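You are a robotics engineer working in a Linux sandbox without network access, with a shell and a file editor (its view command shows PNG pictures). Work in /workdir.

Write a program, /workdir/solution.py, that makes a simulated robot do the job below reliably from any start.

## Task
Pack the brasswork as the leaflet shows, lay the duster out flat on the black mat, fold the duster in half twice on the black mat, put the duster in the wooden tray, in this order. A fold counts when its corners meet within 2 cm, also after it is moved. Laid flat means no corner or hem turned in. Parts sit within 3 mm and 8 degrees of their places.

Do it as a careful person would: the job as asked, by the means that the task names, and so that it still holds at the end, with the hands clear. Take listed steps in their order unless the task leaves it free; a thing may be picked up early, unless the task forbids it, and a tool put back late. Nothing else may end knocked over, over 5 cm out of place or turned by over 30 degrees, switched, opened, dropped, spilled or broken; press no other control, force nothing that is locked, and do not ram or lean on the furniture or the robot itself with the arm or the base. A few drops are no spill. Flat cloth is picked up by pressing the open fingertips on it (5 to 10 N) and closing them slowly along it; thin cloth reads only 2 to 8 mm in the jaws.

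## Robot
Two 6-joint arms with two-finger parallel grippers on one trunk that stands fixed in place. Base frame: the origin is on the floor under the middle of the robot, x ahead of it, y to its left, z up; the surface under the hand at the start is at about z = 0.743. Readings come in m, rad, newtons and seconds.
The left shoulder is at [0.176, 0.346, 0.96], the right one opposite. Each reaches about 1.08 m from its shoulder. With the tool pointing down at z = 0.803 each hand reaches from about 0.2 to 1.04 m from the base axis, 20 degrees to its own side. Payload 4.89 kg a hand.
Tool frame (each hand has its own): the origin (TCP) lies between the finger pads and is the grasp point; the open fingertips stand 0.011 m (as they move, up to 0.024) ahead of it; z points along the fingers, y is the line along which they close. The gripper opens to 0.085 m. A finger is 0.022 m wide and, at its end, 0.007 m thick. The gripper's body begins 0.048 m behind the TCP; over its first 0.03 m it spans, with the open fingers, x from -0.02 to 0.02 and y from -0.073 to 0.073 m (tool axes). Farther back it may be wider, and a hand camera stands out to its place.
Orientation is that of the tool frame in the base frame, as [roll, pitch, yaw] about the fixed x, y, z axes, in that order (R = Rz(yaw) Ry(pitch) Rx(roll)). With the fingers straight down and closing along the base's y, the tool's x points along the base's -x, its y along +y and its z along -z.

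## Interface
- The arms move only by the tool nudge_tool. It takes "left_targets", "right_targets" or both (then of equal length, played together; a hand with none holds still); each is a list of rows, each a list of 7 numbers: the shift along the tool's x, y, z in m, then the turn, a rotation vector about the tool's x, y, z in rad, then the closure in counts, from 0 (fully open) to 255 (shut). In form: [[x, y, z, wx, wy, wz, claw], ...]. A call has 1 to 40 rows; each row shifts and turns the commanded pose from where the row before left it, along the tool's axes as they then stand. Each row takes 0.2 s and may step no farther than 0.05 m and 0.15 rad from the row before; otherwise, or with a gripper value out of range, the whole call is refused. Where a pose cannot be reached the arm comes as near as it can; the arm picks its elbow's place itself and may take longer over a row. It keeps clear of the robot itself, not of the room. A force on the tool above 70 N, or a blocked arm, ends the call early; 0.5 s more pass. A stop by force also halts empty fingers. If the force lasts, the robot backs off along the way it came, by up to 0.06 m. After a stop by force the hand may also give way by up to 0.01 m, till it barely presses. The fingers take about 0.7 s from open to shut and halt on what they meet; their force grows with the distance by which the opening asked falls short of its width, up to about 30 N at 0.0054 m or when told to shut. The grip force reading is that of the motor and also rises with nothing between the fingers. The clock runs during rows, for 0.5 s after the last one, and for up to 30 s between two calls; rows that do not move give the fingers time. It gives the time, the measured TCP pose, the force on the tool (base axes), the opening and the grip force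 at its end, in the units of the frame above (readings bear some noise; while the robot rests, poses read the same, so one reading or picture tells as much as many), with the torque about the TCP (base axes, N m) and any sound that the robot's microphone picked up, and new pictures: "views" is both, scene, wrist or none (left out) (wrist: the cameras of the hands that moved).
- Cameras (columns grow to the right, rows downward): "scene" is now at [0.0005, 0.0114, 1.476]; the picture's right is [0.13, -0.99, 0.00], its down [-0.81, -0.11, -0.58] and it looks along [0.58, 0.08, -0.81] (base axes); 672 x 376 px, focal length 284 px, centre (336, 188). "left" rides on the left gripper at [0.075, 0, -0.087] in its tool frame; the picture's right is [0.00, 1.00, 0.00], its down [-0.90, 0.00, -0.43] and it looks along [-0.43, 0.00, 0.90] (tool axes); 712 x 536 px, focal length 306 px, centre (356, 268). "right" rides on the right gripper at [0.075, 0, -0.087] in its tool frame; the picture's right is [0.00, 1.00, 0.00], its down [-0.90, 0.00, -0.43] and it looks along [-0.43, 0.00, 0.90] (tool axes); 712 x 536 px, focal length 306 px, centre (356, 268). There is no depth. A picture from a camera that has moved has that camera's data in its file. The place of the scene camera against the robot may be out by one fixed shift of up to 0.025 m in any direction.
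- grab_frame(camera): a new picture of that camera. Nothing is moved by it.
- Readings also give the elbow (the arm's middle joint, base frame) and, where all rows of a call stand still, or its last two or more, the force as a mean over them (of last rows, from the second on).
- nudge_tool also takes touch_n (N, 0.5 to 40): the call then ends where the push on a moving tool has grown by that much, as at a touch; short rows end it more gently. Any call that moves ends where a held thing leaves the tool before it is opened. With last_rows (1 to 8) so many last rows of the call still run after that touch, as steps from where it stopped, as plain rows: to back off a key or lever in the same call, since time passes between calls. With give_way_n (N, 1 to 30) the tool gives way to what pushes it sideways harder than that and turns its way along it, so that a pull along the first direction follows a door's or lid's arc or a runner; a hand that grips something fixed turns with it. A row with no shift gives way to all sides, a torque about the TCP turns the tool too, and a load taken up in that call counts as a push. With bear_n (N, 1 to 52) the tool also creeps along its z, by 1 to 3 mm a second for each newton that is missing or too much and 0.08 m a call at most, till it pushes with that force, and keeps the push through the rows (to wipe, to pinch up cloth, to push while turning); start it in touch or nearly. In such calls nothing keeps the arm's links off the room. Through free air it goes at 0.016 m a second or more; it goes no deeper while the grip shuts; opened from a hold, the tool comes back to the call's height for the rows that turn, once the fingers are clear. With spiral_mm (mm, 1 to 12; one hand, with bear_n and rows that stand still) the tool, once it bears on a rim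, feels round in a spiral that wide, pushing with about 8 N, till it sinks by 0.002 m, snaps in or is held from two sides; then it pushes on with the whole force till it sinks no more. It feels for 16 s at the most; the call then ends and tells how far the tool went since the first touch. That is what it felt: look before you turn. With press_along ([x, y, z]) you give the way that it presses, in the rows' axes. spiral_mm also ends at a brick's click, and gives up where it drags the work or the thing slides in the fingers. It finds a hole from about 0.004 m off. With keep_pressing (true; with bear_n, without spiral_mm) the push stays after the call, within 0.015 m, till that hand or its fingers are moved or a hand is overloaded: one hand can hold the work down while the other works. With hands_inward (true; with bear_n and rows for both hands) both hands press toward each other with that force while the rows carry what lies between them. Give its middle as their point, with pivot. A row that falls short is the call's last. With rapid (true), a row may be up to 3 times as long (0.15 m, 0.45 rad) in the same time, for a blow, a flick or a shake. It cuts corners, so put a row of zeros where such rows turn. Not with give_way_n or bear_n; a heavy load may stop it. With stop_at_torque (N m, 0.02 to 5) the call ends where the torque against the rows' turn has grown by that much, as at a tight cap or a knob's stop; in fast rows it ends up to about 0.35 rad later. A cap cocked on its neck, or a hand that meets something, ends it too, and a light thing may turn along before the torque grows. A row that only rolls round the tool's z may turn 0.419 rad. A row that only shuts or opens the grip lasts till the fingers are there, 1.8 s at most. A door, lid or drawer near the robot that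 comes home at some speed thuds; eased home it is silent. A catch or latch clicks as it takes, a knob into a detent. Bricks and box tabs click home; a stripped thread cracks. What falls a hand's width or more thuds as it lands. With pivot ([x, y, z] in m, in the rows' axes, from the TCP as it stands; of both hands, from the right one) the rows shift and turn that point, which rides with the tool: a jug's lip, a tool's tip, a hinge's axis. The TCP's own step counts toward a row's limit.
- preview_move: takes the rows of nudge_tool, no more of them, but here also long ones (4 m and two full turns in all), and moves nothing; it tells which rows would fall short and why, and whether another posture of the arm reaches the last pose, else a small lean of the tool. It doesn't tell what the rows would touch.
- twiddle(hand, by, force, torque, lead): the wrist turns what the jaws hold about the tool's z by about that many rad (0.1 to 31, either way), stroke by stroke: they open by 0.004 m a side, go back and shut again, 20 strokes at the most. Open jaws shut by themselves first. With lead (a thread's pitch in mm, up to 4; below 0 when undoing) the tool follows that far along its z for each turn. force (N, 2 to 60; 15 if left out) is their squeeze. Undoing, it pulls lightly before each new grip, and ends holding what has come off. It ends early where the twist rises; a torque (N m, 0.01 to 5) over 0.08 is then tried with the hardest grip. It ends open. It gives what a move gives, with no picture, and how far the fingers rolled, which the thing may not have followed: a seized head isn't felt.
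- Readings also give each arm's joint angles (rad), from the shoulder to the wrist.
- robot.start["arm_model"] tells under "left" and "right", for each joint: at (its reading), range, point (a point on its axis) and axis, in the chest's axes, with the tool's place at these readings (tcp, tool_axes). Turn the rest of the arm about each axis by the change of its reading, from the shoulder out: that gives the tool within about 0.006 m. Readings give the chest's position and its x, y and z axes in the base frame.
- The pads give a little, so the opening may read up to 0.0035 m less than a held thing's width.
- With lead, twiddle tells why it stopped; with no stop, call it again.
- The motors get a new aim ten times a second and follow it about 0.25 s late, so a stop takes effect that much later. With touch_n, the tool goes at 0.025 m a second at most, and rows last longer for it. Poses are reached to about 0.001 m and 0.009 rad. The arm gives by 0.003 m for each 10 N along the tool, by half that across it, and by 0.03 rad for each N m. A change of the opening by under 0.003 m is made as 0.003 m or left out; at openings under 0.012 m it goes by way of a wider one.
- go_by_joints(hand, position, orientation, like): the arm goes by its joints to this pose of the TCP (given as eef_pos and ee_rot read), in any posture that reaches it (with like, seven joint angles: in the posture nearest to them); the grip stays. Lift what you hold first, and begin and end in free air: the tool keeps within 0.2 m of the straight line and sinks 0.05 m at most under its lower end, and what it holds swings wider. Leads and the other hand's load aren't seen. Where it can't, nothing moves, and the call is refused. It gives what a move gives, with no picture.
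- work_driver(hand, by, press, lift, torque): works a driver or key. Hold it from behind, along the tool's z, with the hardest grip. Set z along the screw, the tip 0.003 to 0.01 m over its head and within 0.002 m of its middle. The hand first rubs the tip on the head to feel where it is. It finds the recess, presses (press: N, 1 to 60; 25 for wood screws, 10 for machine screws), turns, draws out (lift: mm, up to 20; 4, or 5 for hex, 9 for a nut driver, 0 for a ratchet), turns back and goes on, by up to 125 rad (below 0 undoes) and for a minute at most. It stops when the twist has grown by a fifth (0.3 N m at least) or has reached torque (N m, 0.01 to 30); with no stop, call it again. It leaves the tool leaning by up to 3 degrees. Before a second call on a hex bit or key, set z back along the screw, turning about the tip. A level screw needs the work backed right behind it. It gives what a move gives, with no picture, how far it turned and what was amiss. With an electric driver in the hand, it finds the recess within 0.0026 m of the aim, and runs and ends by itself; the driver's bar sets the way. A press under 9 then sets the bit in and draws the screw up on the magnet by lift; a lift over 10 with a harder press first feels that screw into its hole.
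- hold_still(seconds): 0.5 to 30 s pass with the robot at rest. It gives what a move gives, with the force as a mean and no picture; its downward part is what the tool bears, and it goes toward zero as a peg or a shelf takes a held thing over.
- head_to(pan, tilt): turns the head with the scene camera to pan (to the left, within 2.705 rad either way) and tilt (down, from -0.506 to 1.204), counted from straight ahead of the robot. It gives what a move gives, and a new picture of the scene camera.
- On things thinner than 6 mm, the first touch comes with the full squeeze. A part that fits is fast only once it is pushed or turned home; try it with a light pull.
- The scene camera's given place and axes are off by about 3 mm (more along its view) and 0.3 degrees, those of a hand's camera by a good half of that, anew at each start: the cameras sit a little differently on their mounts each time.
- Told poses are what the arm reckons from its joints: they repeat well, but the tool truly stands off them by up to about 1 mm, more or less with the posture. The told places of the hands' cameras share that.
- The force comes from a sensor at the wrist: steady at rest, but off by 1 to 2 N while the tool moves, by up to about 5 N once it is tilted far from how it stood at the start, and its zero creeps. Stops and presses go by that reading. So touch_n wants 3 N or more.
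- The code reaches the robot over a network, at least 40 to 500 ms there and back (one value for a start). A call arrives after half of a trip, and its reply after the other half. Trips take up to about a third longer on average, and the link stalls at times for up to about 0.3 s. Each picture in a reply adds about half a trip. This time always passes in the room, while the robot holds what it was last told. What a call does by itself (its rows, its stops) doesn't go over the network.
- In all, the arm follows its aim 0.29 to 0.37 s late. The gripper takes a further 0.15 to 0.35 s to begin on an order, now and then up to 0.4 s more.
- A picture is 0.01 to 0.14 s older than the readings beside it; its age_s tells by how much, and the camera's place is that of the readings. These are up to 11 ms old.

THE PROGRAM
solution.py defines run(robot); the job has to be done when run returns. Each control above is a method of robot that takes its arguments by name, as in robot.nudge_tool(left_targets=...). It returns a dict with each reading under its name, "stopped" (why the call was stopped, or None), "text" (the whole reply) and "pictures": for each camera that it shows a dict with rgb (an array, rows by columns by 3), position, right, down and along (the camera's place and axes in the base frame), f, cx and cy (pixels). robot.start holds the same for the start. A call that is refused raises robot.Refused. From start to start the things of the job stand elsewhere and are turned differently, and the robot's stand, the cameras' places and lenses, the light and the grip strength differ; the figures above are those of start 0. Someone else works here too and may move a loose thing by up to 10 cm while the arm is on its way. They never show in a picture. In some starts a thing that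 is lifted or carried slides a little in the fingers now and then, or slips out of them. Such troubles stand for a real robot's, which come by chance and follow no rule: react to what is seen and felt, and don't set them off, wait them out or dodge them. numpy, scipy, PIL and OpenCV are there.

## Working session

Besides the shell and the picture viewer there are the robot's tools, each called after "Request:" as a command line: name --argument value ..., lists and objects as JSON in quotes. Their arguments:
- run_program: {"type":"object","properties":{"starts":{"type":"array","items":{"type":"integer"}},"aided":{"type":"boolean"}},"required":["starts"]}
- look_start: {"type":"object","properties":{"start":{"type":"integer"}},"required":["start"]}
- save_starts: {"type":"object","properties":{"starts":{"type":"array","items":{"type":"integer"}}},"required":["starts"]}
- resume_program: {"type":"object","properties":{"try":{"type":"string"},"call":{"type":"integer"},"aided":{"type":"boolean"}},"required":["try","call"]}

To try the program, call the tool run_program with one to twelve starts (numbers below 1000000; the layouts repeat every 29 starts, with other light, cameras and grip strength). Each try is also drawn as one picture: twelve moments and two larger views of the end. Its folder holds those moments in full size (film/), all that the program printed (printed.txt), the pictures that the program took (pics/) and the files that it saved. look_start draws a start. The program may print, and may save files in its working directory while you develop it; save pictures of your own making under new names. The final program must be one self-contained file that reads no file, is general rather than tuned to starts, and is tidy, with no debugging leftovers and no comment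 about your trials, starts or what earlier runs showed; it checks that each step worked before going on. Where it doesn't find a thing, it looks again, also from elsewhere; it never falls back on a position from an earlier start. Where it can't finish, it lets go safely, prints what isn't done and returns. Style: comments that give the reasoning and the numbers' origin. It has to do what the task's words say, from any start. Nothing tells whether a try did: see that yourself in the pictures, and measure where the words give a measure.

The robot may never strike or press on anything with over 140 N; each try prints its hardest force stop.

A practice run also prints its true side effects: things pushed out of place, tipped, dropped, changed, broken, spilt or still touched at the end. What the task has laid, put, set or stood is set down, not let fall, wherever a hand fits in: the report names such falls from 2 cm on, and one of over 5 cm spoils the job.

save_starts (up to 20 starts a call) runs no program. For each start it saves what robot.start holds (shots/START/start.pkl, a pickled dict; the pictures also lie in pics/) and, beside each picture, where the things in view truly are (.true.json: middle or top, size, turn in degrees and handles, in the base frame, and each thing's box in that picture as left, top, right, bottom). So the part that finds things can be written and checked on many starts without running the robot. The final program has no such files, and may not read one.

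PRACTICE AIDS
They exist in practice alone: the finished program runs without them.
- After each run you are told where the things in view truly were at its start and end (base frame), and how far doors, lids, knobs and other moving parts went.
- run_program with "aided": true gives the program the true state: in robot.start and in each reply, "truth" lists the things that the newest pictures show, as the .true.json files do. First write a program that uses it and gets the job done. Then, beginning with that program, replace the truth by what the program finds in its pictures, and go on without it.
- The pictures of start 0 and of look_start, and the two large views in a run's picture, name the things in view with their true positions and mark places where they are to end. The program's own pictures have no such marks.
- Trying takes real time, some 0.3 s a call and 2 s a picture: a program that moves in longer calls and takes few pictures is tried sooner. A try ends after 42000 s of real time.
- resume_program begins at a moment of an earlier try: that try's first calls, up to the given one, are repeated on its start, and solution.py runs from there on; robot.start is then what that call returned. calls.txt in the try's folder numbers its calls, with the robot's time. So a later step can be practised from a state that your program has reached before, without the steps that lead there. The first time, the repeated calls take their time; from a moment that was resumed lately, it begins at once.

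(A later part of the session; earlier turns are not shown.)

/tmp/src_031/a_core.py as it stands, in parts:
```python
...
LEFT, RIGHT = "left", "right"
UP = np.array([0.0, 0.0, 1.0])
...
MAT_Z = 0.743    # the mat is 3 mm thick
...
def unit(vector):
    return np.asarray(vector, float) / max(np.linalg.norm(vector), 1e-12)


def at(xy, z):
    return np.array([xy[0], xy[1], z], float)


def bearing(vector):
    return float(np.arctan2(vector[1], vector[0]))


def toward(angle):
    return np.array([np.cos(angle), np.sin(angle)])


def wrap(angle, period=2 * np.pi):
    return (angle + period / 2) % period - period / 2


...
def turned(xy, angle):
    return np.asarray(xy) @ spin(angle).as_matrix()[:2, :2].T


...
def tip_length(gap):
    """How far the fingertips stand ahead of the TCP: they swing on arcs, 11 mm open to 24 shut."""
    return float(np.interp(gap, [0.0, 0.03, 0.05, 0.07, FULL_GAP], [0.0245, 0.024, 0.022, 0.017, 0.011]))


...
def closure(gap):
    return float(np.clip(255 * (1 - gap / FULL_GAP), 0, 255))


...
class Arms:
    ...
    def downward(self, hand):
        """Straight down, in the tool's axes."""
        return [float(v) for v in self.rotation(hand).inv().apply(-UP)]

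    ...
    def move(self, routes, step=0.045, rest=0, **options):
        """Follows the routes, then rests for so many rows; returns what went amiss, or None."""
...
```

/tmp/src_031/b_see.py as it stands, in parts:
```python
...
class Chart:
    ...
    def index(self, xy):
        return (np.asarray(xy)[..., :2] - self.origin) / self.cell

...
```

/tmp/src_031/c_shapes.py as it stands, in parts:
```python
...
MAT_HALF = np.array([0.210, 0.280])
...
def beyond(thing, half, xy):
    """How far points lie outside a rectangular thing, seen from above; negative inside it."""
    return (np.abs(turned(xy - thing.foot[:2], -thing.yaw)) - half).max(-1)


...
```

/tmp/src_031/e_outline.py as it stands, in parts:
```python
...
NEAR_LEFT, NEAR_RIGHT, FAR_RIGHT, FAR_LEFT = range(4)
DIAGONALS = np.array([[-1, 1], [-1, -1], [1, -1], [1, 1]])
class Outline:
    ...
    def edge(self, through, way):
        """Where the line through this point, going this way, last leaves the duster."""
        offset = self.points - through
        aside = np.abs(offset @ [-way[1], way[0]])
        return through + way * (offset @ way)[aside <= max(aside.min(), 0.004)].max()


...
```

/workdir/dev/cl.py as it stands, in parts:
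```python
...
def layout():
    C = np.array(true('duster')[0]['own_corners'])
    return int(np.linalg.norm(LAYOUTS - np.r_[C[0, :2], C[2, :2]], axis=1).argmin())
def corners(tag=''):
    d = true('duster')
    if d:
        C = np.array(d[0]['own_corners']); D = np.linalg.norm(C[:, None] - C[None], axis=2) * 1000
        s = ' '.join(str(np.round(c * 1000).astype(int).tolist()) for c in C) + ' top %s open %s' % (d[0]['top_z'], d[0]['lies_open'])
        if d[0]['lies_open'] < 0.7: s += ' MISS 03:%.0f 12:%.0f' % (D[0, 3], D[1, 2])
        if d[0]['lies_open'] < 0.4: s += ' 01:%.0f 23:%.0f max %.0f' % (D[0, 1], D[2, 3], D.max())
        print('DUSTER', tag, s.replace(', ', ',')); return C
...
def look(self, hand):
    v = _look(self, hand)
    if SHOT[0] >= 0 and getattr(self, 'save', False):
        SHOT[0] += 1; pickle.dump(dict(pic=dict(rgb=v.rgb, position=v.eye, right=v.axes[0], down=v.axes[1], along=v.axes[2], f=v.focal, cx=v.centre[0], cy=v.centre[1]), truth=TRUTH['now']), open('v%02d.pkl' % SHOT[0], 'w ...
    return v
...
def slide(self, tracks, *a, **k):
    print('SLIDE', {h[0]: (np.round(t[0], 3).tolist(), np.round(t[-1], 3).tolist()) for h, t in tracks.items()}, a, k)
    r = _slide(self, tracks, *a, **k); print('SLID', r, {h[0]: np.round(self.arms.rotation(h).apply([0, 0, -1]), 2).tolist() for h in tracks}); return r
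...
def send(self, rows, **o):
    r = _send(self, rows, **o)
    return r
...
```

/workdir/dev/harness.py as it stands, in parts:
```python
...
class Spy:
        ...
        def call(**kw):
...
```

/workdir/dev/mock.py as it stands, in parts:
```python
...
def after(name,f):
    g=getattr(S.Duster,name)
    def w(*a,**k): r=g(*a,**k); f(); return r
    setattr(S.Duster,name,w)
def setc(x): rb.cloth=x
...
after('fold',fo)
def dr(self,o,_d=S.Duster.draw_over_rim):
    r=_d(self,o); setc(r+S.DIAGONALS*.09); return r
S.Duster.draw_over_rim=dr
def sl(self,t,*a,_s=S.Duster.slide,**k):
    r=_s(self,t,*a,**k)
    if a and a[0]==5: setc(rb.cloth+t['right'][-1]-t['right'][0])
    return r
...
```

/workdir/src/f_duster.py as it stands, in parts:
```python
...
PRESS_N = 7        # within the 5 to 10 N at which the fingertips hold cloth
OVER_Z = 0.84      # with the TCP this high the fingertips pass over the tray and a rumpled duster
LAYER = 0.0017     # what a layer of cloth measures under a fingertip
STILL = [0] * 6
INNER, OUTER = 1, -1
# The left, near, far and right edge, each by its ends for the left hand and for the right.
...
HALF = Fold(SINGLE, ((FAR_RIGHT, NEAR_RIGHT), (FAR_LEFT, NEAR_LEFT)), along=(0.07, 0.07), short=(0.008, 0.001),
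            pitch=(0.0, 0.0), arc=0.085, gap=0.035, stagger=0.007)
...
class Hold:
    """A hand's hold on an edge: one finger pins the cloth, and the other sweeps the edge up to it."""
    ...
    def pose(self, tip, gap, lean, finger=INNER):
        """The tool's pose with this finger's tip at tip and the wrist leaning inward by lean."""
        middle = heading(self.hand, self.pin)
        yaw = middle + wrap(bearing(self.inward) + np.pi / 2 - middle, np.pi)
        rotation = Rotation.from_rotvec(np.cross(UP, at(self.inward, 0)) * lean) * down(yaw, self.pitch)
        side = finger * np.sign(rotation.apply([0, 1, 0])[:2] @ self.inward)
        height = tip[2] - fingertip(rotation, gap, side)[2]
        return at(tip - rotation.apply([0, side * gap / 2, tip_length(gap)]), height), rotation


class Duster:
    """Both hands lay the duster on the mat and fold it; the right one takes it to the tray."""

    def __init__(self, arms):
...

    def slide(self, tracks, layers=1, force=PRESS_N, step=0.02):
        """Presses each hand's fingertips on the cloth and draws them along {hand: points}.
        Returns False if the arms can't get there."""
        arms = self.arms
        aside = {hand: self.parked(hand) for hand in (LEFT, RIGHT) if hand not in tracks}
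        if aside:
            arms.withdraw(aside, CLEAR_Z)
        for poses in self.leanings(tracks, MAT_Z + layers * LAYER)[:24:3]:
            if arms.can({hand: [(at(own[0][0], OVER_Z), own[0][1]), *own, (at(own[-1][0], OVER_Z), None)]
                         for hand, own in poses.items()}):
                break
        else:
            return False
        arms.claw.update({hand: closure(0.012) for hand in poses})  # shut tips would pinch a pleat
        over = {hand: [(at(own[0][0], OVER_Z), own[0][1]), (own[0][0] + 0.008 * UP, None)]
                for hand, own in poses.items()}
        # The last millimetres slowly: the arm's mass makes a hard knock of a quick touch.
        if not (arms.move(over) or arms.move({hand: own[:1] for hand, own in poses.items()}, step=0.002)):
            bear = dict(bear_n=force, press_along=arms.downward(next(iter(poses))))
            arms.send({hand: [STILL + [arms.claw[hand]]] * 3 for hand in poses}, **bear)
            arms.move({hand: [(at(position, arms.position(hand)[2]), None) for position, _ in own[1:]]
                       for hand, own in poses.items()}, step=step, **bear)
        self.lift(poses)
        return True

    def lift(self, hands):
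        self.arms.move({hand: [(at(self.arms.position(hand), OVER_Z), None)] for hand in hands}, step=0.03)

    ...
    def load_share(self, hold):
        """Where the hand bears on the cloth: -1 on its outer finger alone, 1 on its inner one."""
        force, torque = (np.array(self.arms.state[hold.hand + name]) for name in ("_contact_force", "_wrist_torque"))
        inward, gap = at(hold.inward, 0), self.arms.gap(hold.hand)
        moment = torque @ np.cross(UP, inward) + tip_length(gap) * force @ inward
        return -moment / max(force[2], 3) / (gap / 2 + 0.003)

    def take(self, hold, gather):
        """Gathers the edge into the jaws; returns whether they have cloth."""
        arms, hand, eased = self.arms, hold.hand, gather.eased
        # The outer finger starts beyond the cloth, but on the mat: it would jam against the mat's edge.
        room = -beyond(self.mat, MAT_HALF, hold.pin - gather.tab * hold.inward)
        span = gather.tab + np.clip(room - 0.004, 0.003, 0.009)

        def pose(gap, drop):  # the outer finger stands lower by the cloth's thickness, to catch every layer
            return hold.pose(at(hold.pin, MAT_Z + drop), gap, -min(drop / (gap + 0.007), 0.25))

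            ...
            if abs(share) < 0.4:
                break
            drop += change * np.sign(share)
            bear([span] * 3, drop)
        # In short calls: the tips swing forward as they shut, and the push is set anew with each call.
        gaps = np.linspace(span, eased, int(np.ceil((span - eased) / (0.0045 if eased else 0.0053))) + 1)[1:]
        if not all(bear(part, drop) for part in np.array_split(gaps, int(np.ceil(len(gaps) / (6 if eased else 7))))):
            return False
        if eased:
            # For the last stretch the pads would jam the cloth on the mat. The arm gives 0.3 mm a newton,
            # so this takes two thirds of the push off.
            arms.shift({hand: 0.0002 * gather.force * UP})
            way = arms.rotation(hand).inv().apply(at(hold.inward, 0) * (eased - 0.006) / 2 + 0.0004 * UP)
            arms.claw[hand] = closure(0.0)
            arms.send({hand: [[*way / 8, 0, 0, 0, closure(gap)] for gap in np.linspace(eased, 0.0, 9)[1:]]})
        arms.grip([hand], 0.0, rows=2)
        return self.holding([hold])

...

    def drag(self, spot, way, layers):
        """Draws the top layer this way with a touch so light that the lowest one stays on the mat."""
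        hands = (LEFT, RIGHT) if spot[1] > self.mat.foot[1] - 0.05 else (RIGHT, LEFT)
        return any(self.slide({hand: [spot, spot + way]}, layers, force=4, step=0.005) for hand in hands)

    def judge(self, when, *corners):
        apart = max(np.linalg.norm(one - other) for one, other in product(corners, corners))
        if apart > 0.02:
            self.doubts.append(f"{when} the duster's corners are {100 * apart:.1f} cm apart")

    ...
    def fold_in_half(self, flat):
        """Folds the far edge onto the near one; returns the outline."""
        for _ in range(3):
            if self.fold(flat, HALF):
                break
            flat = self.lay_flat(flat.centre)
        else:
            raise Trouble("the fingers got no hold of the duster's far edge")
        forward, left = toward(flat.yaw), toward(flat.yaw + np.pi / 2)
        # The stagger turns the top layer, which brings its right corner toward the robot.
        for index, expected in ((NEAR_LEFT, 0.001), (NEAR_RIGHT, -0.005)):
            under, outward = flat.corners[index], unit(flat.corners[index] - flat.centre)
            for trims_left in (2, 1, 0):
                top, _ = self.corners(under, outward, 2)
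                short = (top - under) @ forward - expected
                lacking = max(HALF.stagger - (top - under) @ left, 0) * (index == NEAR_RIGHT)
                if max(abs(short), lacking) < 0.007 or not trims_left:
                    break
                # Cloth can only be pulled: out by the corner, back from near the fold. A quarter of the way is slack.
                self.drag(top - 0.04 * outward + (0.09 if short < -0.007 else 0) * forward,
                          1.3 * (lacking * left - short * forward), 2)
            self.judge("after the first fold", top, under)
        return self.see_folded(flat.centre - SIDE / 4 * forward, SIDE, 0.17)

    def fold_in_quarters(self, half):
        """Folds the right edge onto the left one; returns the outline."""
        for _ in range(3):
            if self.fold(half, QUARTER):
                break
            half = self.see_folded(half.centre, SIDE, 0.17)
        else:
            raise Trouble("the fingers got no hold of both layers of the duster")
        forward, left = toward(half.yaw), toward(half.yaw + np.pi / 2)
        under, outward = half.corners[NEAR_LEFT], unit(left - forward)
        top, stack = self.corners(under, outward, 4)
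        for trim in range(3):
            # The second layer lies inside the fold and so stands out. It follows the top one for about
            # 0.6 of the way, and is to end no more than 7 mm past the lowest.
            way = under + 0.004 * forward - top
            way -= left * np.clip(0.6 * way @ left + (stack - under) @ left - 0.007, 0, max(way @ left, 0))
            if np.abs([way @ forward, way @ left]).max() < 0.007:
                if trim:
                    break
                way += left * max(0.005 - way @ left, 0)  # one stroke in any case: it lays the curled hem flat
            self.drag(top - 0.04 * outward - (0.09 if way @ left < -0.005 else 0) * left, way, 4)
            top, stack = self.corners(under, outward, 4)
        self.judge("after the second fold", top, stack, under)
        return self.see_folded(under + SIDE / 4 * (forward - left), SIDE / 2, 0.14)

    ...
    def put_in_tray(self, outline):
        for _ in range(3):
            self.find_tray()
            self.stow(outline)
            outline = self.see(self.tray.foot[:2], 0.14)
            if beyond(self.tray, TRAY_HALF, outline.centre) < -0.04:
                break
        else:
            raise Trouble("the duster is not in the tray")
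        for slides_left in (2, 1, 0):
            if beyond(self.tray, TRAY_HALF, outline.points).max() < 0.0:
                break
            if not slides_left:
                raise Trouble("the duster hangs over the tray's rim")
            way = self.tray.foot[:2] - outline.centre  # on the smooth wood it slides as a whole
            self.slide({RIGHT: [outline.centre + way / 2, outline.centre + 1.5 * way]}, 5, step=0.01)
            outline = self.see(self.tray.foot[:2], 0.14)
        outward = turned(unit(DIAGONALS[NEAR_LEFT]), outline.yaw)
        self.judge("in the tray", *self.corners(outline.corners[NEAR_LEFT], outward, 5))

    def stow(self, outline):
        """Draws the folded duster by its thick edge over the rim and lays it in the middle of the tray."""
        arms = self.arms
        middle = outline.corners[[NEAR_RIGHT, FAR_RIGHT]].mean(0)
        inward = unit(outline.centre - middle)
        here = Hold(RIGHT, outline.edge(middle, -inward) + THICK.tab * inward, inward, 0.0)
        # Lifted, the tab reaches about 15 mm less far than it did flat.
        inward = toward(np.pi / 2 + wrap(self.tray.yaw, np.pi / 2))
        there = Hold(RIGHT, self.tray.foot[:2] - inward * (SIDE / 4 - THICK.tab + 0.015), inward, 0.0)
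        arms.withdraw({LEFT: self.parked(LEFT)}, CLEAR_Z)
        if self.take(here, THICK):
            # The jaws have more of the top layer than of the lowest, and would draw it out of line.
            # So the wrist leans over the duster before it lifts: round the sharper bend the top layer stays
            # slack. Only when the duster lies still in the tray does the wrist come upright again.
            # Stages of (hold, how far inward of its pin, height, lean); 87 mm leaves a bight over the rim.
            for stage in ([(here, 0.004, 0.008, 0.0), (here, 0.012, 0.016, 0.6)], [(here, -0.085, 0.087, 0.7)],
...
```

```bash
cd /workdir && cat dev/stw4.py; ls -d runs/028* runs/023* runs/021* | head -40; sed -n '/FOLD2/,$p' runs/028_start222/log.txt | cut -c1-220 | head -60
```

```text
import sys,re,glob,numpy as np
g=lambda l:np.array([eval(x) for x in re.findall(r'\[[-\d,]+\]',l)]).astype(float)
f=lambda v:'('+','.join('%d'%x for x in v)+')'
R=[]
for D in sorted(glob.glob('runs/02[03-8]_start*')+glob.glob('runs/019*')):
    try: L=open(D+'/log.txt').read().split('\n')
    except: continue
    S=[k for k,l in enumerate(L) if l.startswith('STOW')]
    if not S or 'False' in L[S[0]]: continue
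    k=S[0]; T=[j for j in range(k) if L[j].startswith('TAKE')][-1]
    pre=[l for l in L[:T] if l.startswith('DUSTER') and ' note ' not in l]; post=[l for l in L[k:] if l.startswith('DUSTER')]
    if not pre or not post: continue
    B,C=g(pre[-1]),g(post[0])
    if np.linalg.norm(B[:,None]-B[None],axis=2).max()>40: continue
    calls=[l for l in L[:T] if 'nudge' in l][-5:]
    gap=float(re.search(r'gap ([\d.]+)',calls[-1]).group(1))*1000
    F=[re.search(r'F\[(.*?)\]',c).group(1) for c in calls[-3:-1]]
    notes=[(l.split()[3],g(l)) for l in L[T-1:k] if l.startswith('DUSTER note')]
    d=(C-C[0])-(B-B[0]); top=lambda l:float(re.search(r'top ([\d.]+)',l).group(1))*1000-743
    R.append((gap,D[5:]+' gap %.1f top %d->%d '%(gap,top(pre[-1]),top(post[0]))+''.join(f(d[i,:2]) for i in (1,2,3)).ljust(28)+' pre'+''.join(f((B-B[0])[i]) for i in (1,2))+' '+' '.join(t[:4]+''.join(f(((X-X[0])-(B-B[0]))[i,:2]) for i in (1,2,3))+'c0'+f((X-B)[0,:2]) for t,X in notes if t in('shut','lifted'))))
for r in sorted(R): print(r[1])
runs/021_start58
runs/021_start59
runs/021_start60
runs/021_start61
runs/021_start62
runs/021_start63
runs/021_start64
runs/021_start65
runs/021_start66
runs/021_start67
runs/021_start68
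runs/021_start69
runs/023_start70
runs/023_start71
runs/023_start72
runs/023_start73
runs/023_start74
runs/023_start75
runs/023_start76
runs/023_start77
runs/023_start78
runs/023_start79
runs/023_start80
runs/023_start81
runs/028_start203
runs/028_start206
runs/028_start208
runs/028_start214
runs/028_start217
runs/028_start218
runs/028_start219
runs/028_start220
runs/028_start222
runs/028_start224
runs/028_start229
runs/028_start231
FOLD2
  #164 preview_move  PREVIEW every row is in reach
  #165 nudge_tool  L[12] [0.5874 0.4504 0.999 ] F[0.0, 1.0, 0.5] gap 0.0851 R[12] [ 0.5475 -0.3697  1.0016] F[0.4, -0.8, -0.3] gap 0.0851 t=334.1
  #166 grab_frame {'camera': 'right'}
  #167 preview_move  PREVIEW every row is in reach
  #168 nudge_tool  L[6] [0.5868 0.4501 0.9998] F[0.4, 1.0, 0.5] gap 0.0851 R[6] [ 0.5189 -0.4167  1.0011] F[0.2, -0.7, -0.2] gap 0.0851 t=337.9
  #169 grab_frame {'camera': 'right'}
LOCATE wooden tray [ 0.5574 -0.4171  0.74  ] yaw -0.044 m 0.97 (err mm [-2.6 -1.1  0. ] tilt 0 yaw -93.0) 
  #170 preview_move  PREVIEW every row is in reach
  #171 nudge_tool  L[5] [0.586  0.4501 0.9997] F[0.7, 0.9, 1.0] gap 0.0851 t=341.4
  #172 nudge_tool  R[14] [0.5349 0.0456 0.7633] F[-0.1, -0.8, 0.8] gap 0.0742 t=345.3
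  #173 nudge_tool {'bear_n': 14, 'press_along': [0.0019999986666669337, -0.08050527699877054, 0.9967521760100073]} R[7] [0.5365 0.0446 0.759 ] F[-6.2, -5.7, 15.0] gap 0.0771 t=347.7
  #174 nudge_tool {'bear_n': 14, 'press_along': [1.0842021724855044e-19, -0.06055558304731259, 0.9981648267504721]} R[3] [0.537  0.0456 0.7604] F[-8.6, -5.4, 14.3] gap 0.0768 t=350.0
  #175 nudge_tool {'bear_n': 14, 'press_along': [-0.0019999986666669337, -0.07651763488538794, 0.9970662222525042]} R[3] [0.5367 0.0471 0.7597] F[-8.3, -4.5, 12.8] gap 0.0765 t=351.7
  #176 nudge_tool {'bear_n': 14, 'press_along': [-0.003999989333341866, -0.057560360072930916, 0.9983340147633997]} R[3] [0.5365 0.0469 0.7595] F[-8.8, -4.1, 13.3] gap 0.0765 t=353.3
  #177 nudge_tool {'bear_n': 14, 'press_along': [-0.001999998666666933, -0.05356689558197898, 0.9985622603038043]} R[3] [0.5373 0.0469 0.7591] F[-9.0, -2.7, 13.7] gap 0.0768 t=355.0
  #178 nudge_tool {'bear_n': 14, 'press_along': [0.003999989333341866, -0.050570668817811665, 0.9987124749098971]} R[7] [0.5393 0.0644 0.7672] F[-4.0, -4.5, 16.5] gap 0.0384 t=358.3
  #179 nudge_tool {'bear_n': 14, 'press_along': [0.0029999955000020234, -0.09046838123230631, 0.9958948097184789]} R[7] [0.5361 0.0752 0.7692] F[-4.4, -11.2, 13.4] gap 0.0099 t=360.8
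  #180 nudge_tool  R[2] [0.5361 0.0751 0.7692] F[-3.8, -10.6, 12.7] gap 0.0099 t=362.3
TAKE True 
  #181 nudge_tool  R[7] [ 0.5389 -0.0053  0.8481] F[-1.1, 0.3, -0.8] gap 0.0090 t=364.8
  #182 nudge_tool  R[22] [ 0.5583 -0.3977  0.8534] F[-0.4, 0.3, 0.4] gap 0.0090 t=370.3
  #183 nudge_tool  R[6] [ 0.5552 -0.4645  0.7842] F[-0.5, -0.6, 0.8] gap 0.0090 t=372.6
  #184 nudge_tool  R[2] [ 0.5551 -0.4645  0.7845] F[-0.5, -1.1, 0.6] gap 0.0349 t=379.3
  #185 nudge_tool  R[2] [ 0.5546 -0.4653  0.8402] F[-0.1, -0.6, -1.0] gap 0.0349 t=380.8
STOW True 
  #186 preview_move  PREVIEW every row is in reach
  #187 nudge_tool  L[7] [0.5861 0.4503 1.    ] F[-0.1, 0.5, 1.2] gap 0.0851 R[7] [ 0.5385 -0.417   0.9508] F[-0.5, -0.6, -0.1] gap 0.0851 t=384.5
  #188 grab_frame {'camera': 'right'}
SEE v16 [466,-319] [453,-513] [654,-509] [655,-322] area 0.265 yaw -0.02
DUSTER  [467,-330,746] [466,-335,754] [470,-320,751] [476,-333,748] top 0.781 open 0.26 MISS 03:10 12:16 01:9 23:15 max 16
  #189 preview_move  PREVIEW every row is in reach
  #190 nudge_tool  L[11] [0.586  0.4503 1.0001] F[0.1, 0.9, 0.8] gap 0.0851 R[11] [ 0.4724 -0.3256  0.8085] F[0.2, -1.2, 0.7] gap 0.0851 t=389.2
  #191 grab_frame {'camera': 'right'}
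TIPS 5 near [ 466. -319.] top [ 464. -335.] stack [ 469. -320.]
DUSTER close tray v17 [467,-330,746] [466,-335,754] [470,-320,751] [476,-333,748] top 0.781 open 0.26 MISS 03:10 12:16 01:9 23:15 max 16
IRON
  #192 preview_move  PREVIEW every row is in reach
  #193 nudge_tool  L[20] [ 0.4908 -0.4148  0.8403] F[-0.3, -1.6, 1.1] gap 0.0125 R[20] [ 0.529  -0.4479  0.8398] F[-0.8, 1.2, 0.1] gap 0.0122 t=396.4
  #194 nudge_tool  R[3] [ 0.5286 -0.4485  0.7859] F[-0.9, 0.8, 1.0] gap 0.0122 t=398.1
  #195 nudge_tool  R[4] [ 0.5286 -0.4485  0.7785] F[-0.4, 0.4, 1.0] gap 0.0122 t=400.1
  #196 nudge_tool {'bear_n': 15, 'press_along': [0.5588513375881276, 0.00297926574264544, 0.8292625075641583], 'keep_pressing': True} R[3] [ 0.529  -0.4487  0.7741] F[-2.5, 0.8, 16.0] gap 0.0125 t=401.8
  #197 nudge_tool  L[2] [ 0.4918 -0.4155  0.7858] F[0.4, -0.9, 1.8] gap 0.0125 t=404.1
  #198 nudge_tool  L[4] [ 0.4909 -0.415   0.7774] F[0.1, -1.4, 2.2] gap 0.0125 t=405.9
  #199 nudge_tool {'bear_n': 3, 'press_along': [0.5646424733950354, 0.0004891380863263906, 0.8253354699649527]} L[3] [ 0.4908 -0.4148  0.7769] F[0.0, -1.4, 2.1] gap 0.0125 t=407.6
  #200 nudge_tool {'bear_n': 3, 'press_along': [0.5646424733950354, 0.0004891380863263906, 0.8253354699649527]} L[12] [ 0.4836 -0.3234  0.7751] F[0.3, -3.1, 3.2] gap 0.0125 t=411.1
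  #201 nudge_tool  L[2] [ 0.4836 -0.3234  0.8123] F[0.4, -1.1, 0.3] gap 0.0125 t=412.6
  #202 grab_frame {'camera': 'left'}
DUSTER note l stroke v18 [470,-329,746] [480,-325,753] [473,-317,749] [480,-332,748] top 0.78 open 0.25 MISS 03:11 12:11 01:13 23:17 max 17
  #203 nudge_tool  L[3] [ 0.4837 -0.3235  0.8395] F[-0.4, -0.9, 1.1] gap 0.0125 R[3] [ 0.5286 -0.4484  0.8347] F[-0.2, -0.2, 0.0] gap 0.0122 t=414.9
IRONED {'l': [-0.32, 0.46, 0.83], 'r': [0.54, 0.16, 0.83]}
  #204 preview_move  PREVIEW every row is in reach
  #205 nudge_tool  L[23] [0.5851 0.4513 0.9979] F[0.0, 0.3, 0.6] gap 0.0125 R[23] [ 0.4742 -0.3261  0.8089] F[-0.3, -1.3, 0.3] gap 0.0851 t=422.1
  #206 grab_frame {'camera': 'right'}
TIPS 5 near [ 466. -319.] top [ 479. -325.] stack [ 471. -316.]
DUSTER close tray v19 [470,-329,746] [478,-325,753] [473,-317,749] [480,-332,748] top 0.78 open 0.26 MISS 03:11 12:10 01:11 23:17 max 17
CORNERS in the tray 0.012000000000000018
  #207 preview_move  PREVIEW every row is in reach
  #208 nudge_tool  R[12] [ 0.5871 -0.3884  0.9997] F[-0.2, -1.0, 0.5] gap 0.0851 t=426.9
  #209 nudge_tool  L[2] [0.5851 0.4512 0.9979] F[0.2, 0.4, 0.3] gap 0.0422 t=428.9
```

```bash
cd /workdir && python - <<'EOF'
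import re
p='src/f_duster.py'; s=open(p).read()
def rep(a,b):
    global s
    assert s.count(a)==1,(s.count(a),a); s=s.replace(a,b)
rep('''    def slide(self, tracks, layers=1, force=PRESS_N, step=0.02):
        """Presses each hand's fingertips on the cloth and draws them along {hand: points}.
        Returns False if the arms can't get there."""''','''    def slide(self, tracks, layers=1, force=PRESS_N, step=0.02, skim=False):
        """Presses each hand's fingertips on the cloth and draws them along {hand: points}. With skim they
        only brush over it, and press at the end. Returns False if the arms can't get there."""''')
rep('''        # The last millimetres slowly: the arm's mass makes a hard knock of a quick touch.
        if not (arms.move(over) or arms.move({hand: own[:1] for hand, own in poses.items()}, step=0.002)):
            bear = dict(bear_n=force, press_along=arms.downward(next(iter(poses))))
            arms.send({hand: [STILL + [arms.claw[hand]]] * 3 for hand in poses}, **bear)
            arms.move({hand: [(at(position, arms.position(hand)[2]), None) for position, _ in own[1:]]
                       for hand, own in poses.items()}, step=step, **bear)
''','''        landing = {hand: [(position + 0.002 * UP, None) for position, _ in own] + own[-1:] if skim else own[:1]
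                   for hand, own in poses.items()}
        # The last millimetres slowly: the arm's mass makes a hard knock of a quick touch.
        if not (arms.move(over) or arms.move(landing, step=step if skim else 0.002)):
            bear = dict(bear_n=force, press_along=arms.downward(next(iter(poses))))
            arms.send({hand: [STILL + [arms.claw[hand]]] * (4 if skim else 3) for hand in poses}, **bear)
            if not skim:
                arms.move({hand: [(at(position, arms.position(hand)[2]), None) for position, _ in own[1:]]
                           for hand, own in poses.items()}, step=step, **bear)
''')
rep('''        return at(tip - rotation.apply([0, side * gap / 2, tip_length(gap)]), height), rotation
''','''        return at(tip - rotation.apply([0, side * gap / 2, tip_length(gap)]), height), rotation

    def astride(self, gap, drop, z=MAT_Z):
        """The tool's pose with the outer finger at height z, and the inner one on its pin, higher by drop."""
        return self.pose(at(self.pin, z + drop), gap, -min(drop / (gap + 0.007), 0.25))
''')
a=s.index('    def take(self, hold, gather):'); b=s.index('        if eased:\n')
s=s[:a]+'''    def bear(self, hold, gaps, drop, force):
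        """Presses the fingertips down and takes the outer one through these openings; False if it jams."""
        arms, hand = self.arms, hold.hand
        steps = [(arms.position(hand), arms.rotation(hand))] + [hold.astride(gap, drop) for gap in gaps]
        rows = [[*r0.inv().apply((p1 - p0) * [1, 1, 0]), *(r0.inv() * r1).as_rotvec().clip(-0.08, 0.08), closure(gap)]
                for (p0, r0), (p1, r1), gap in zip(steps, steps[1:], gaps)]
        arms.claw[hand] = closure(gaps[-1])
        stopped = arms.send({hand: rows}, bear_n=force, press_along=arms.downward(hand))
        return "force" not in (stopped or "") and arms.gap(hand) < gaps[-1] + 0.014

    def sweep(self, hold, span, end, drop, force, z=MAT_Z):
        """Sets both fingertips down, evens their loads, and draws the outer one in from span to end."""
        arms, hand = self.arms, hold.hand
        position, rotation = hold.astride(span, drop, z)
        arms.claw[hand] = closure(span)
        way_in = [(at(position, OVER_Z), rotation), (position + 0.02 * UP, None), (position + 0.002 * UP, None)]
        if arms.move({hand: way_in}) or not self.bear(hold, [span] * 7, drop, force):
            return False
        for change in (0.001, 0.001, 0.0007, 0.0005):
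            share = self.load_share(hold)
            if abs(share) < 0.4:
                break
            drop += change * np.sign(share)
            self.bear(hold, [span] * 3, drop, force)
        # In short calls: the tips swing forward as they shut, and the push is set anew with each call.
        gaps = np.linspace(span, end, int(np.ceil((span - end) / (0.0045 if end else 0.0053))) + 1)[1:]
        parts = np.array_split(gaps, int(np.ceil(len(gaps) / (6 if end else 7))))
        return all(self.bear(hold, part, drop, force) for part in parts)

    def take(self, hold, gather):
        """Gathers the edge into the jaws; returns whether they have cloth."""
        arms, hand, eased = self.arms, hold.hand, gather.eased
        # The outer finger starts beyond the cloth, but on the mat: it would jam against the mat's edge.
        # It stands lower than the inner one by the cloth's thickness, to catch every layer.
        room = -beyond(self.mat, MAT_HALF, hold.pin - gather.tab * hold.inward)
        span = gather.tab + np.clip(room - 0.004, 0.003, 0.009)
        if not self.sweep(hold, span, eased, gather.layers * LAYER, gather.force):
            return False
'''+s[b:]
rep('''    def drag(self, spot, way, layers):
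        """Draws the top layer this way with a touch so light that the lowest one stays on the mat."""
        hands = (LEFT, RIGHT) if spot[1] > self.mat.foot[1] - 0.05 else (RIGHT, LEFT)
        return any(self.slide({hand: [spot, spot + way]}, layers, force=4, step=0.005) for hand in hands)
''','''    def drag(self, spot, way, layers, skim=False):
        """Draws the top layer this way with a touch so light that the lowest one stays on the mat."""
        hands = (LEFT, RIGHT) if spot[1] > self.mat.foot[1] - 0.05 else (RIGHT, LEFT)
        return any(self.slide({hand: [spot, spot + way]}, layers, PRESS_N if skim else 4, 0.005, skim)
                   for hand in hands)
''')
rep('''((NEAR_LEFT, 0.001), (NEAR_RIGHT, -0.005))''','''((NEAR_LEFT, 0.002), (NEAR_RIGHT, -0.005))''')
rep('''lacking = max(HALF.stagger - (top - under) @ left, 0) * (index == NEAR_RIGHT)''','''lacking = max(stagger - (top - under) @ left, 0)''')
rep('''        for index, expected in ((NEAR_LEFT, 0.002), (NEAR_RIGHT, -0.005)):''','''        for index, expected, stagger in ((NEAR_LEFT, 0.002, 0.004), (NEAR_RIGHT, -0.005, HALF.stagger)):''')
a=s.index('        top, stack = self.corners(under, outward, 4)\n        for trim in range(3):'); b=s.index('        self.judge("after the second fold"')
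s=s[:a]+'''        for along in (0.06, 0.022):  # the jaws leave a curl in the top layer's hem
            self.drag(under + along * forward - 0.055 * left, 0.037 * left, 4, skim=True)
        for trims_left in (3, 2, 1, 0):
            top, stack = self.corners(under, outward, 4)
            # Carrying will draw the top layer back by about 8 mm, so it may stand out a little. The second
            # layer lies inside the fold, follows it for three quarters of the way and is to end within 10 mm.
            short, lacking = (top - under) @ forward - 0.004, 0.001 - (top - under) @ left
            lacking = min(lacking, max(0.010 - (stack - under) @ left, 0) / 0.75) * (not -0.008 < lacking < 0)
            if max(abs(short), abs(lacking)) < 0.005 or not trims_left:
                break
            way = lacking * left - short * forward
            self.drag(top - 0.035 * outward - (0.09 if lacking < 0 else 0) * left, way + 0.002 * unit(way), 4)
'''+s[b:]
rep('''        outward = turned(unit(DIAGONALS[NEAR_LEFT]), outline.yaw)
        self.judge("in the tray", *self.corners(outline.corners[NEAR_LEFT], outward, 5))
''','''        outward = turned(unit(DIAGONALS[NEAR_LEFT]), outline.yaw)
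        for trims_left in (2, 1, 0):
            top, stack = self.corners(outline.corners[NEAR_LEFT], outward, 5)
            if np.linalg.norm(stack - top) < EVEN or not trims_left:
                break
            self.even_up(top, stack, outline.yaw)
        self.judge("in the tray", top, stack)

    def even_up(self, top, stack, yaw):
        """The tray's wood doesn't hold the lowest layer as the mat does. So one finger pins the layers
        that stand out, and the other draws the top one up to it."""
        forward, left = toward(yaw), toward(yaw + np.pi / 2)
        way = toward(yaw + np.clip(wrap(bearing(stack - top) - yaw - np.pi / 2), 0, 0.8) + np.pi / 2)
        stroke = np.clip((stack - top) @ way - 0.006, 0.005, 0.03)
        hold = Hold(RIGHT, stack + 0.02 * forward - 0.008 * left, way, 0.0)
        self.sweep(hold, 0.022 + stroke, 0.022, -LAYER, 10, TRAY_Z + 4 * LAYER)
        self.lift([RIGHT])
''')
rep('''STILL = [0] * 6
''','''TRAY_Z = 0.745     # the tray's floor
EVEN = 0.016       # corners that look closer than this in the tray are left alone
STILL = [0] * 6
''')
open(p,'w').write(s)
p='dev/mock.py'; s=open(p).read()
a=s.index('def dr(self'); b=s.index('def sl(self')
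s=s[:a]+"after('stow',lambda:setc(tr[:2]+S.DIAGONALS*.09))\n"+s[b:]
open(p,'w').write(s)
EOF
cat > dev/e13.py <<'EOF'
BRASS_TOO = False
EVEN = 0.012
_fq = Duster.fold
def _f(self, o, fold):
    r = _fq(self, o, fold); self.arms.look(RIGHT); corners('raw'); return r
Duster.fold = _f
_eu = Duster.even_up
def _e(self, *a):
    print('EVEN'); return _eu(self, *a)
Duster.even_up = _e
_run = run
@logged
def run(robot):
    print('layout', layout())
    _run(robot)
    print('DONE')
EOF
sed -n '1,/^BRASS_TOO = True/p' dev/e12.py | head -n -1 > dev/wr.py; cat dev/wr.py | head -5; dev/build.sh dev/cl.py dev/wr.py dev/e13.py && python dev/mock.py 3; grep -E 'EVEN|TIPS|Stopp|not done' /tmp/mock/log.txt | head -20
```

```text
_corners = Duster.corners
def _c(self, near, outward, layers):
    r = _corners(self, near, outward, layers); print('TIPS', layers, 'near', np.round(near * 1000), 'top', np.round(r[0] * 1000), 'stack', np.round(r[1] * 1000))
    corners('close %s v%02d' % ({2: 'one' if outward[1] < 0 else 'c3', 4: 'mat', 5: 'tray'}[layers], SHOT[0])); return r
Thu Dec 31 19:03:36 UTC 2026
DONE
t=368.2
TIPS 2 near [438. 151.] top [449. 146.] stack [449. 146.]
TIPS 2 near [438. 151.] top [449. 146.] stack [449. 146.]
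TIPS 2 near [438. 151.] top [449. 146.] stack [449. 146.]
TIPS 2 near [ 438. -231.] top [ 449. -235.] stack [ 449. -235.]
TIPS 2 near [ 438. -231.] top [ 449. -235.] stack [ 449. -235.]
TIPS 2 near [ 438. -231.] top [ 449. -235.] stack [ 449. -235.]
TIPS 4 near [449. 146.] top [448. 142.] stack [448. 142.]
TIPS 4 near [449. 146.] top [448. 142.] stack [448. 142.]
TIPS 4 near [449. 146.] top [448. 142.] stack [448. 142.]
TIPS 4 near [449. 146.] top [448. 142.] stack [448. 142.]
TIPS 5 near [ 468. -370.] top [ 466. -368.] stack [ 466. -368.]
not done: pack the brasswork
```

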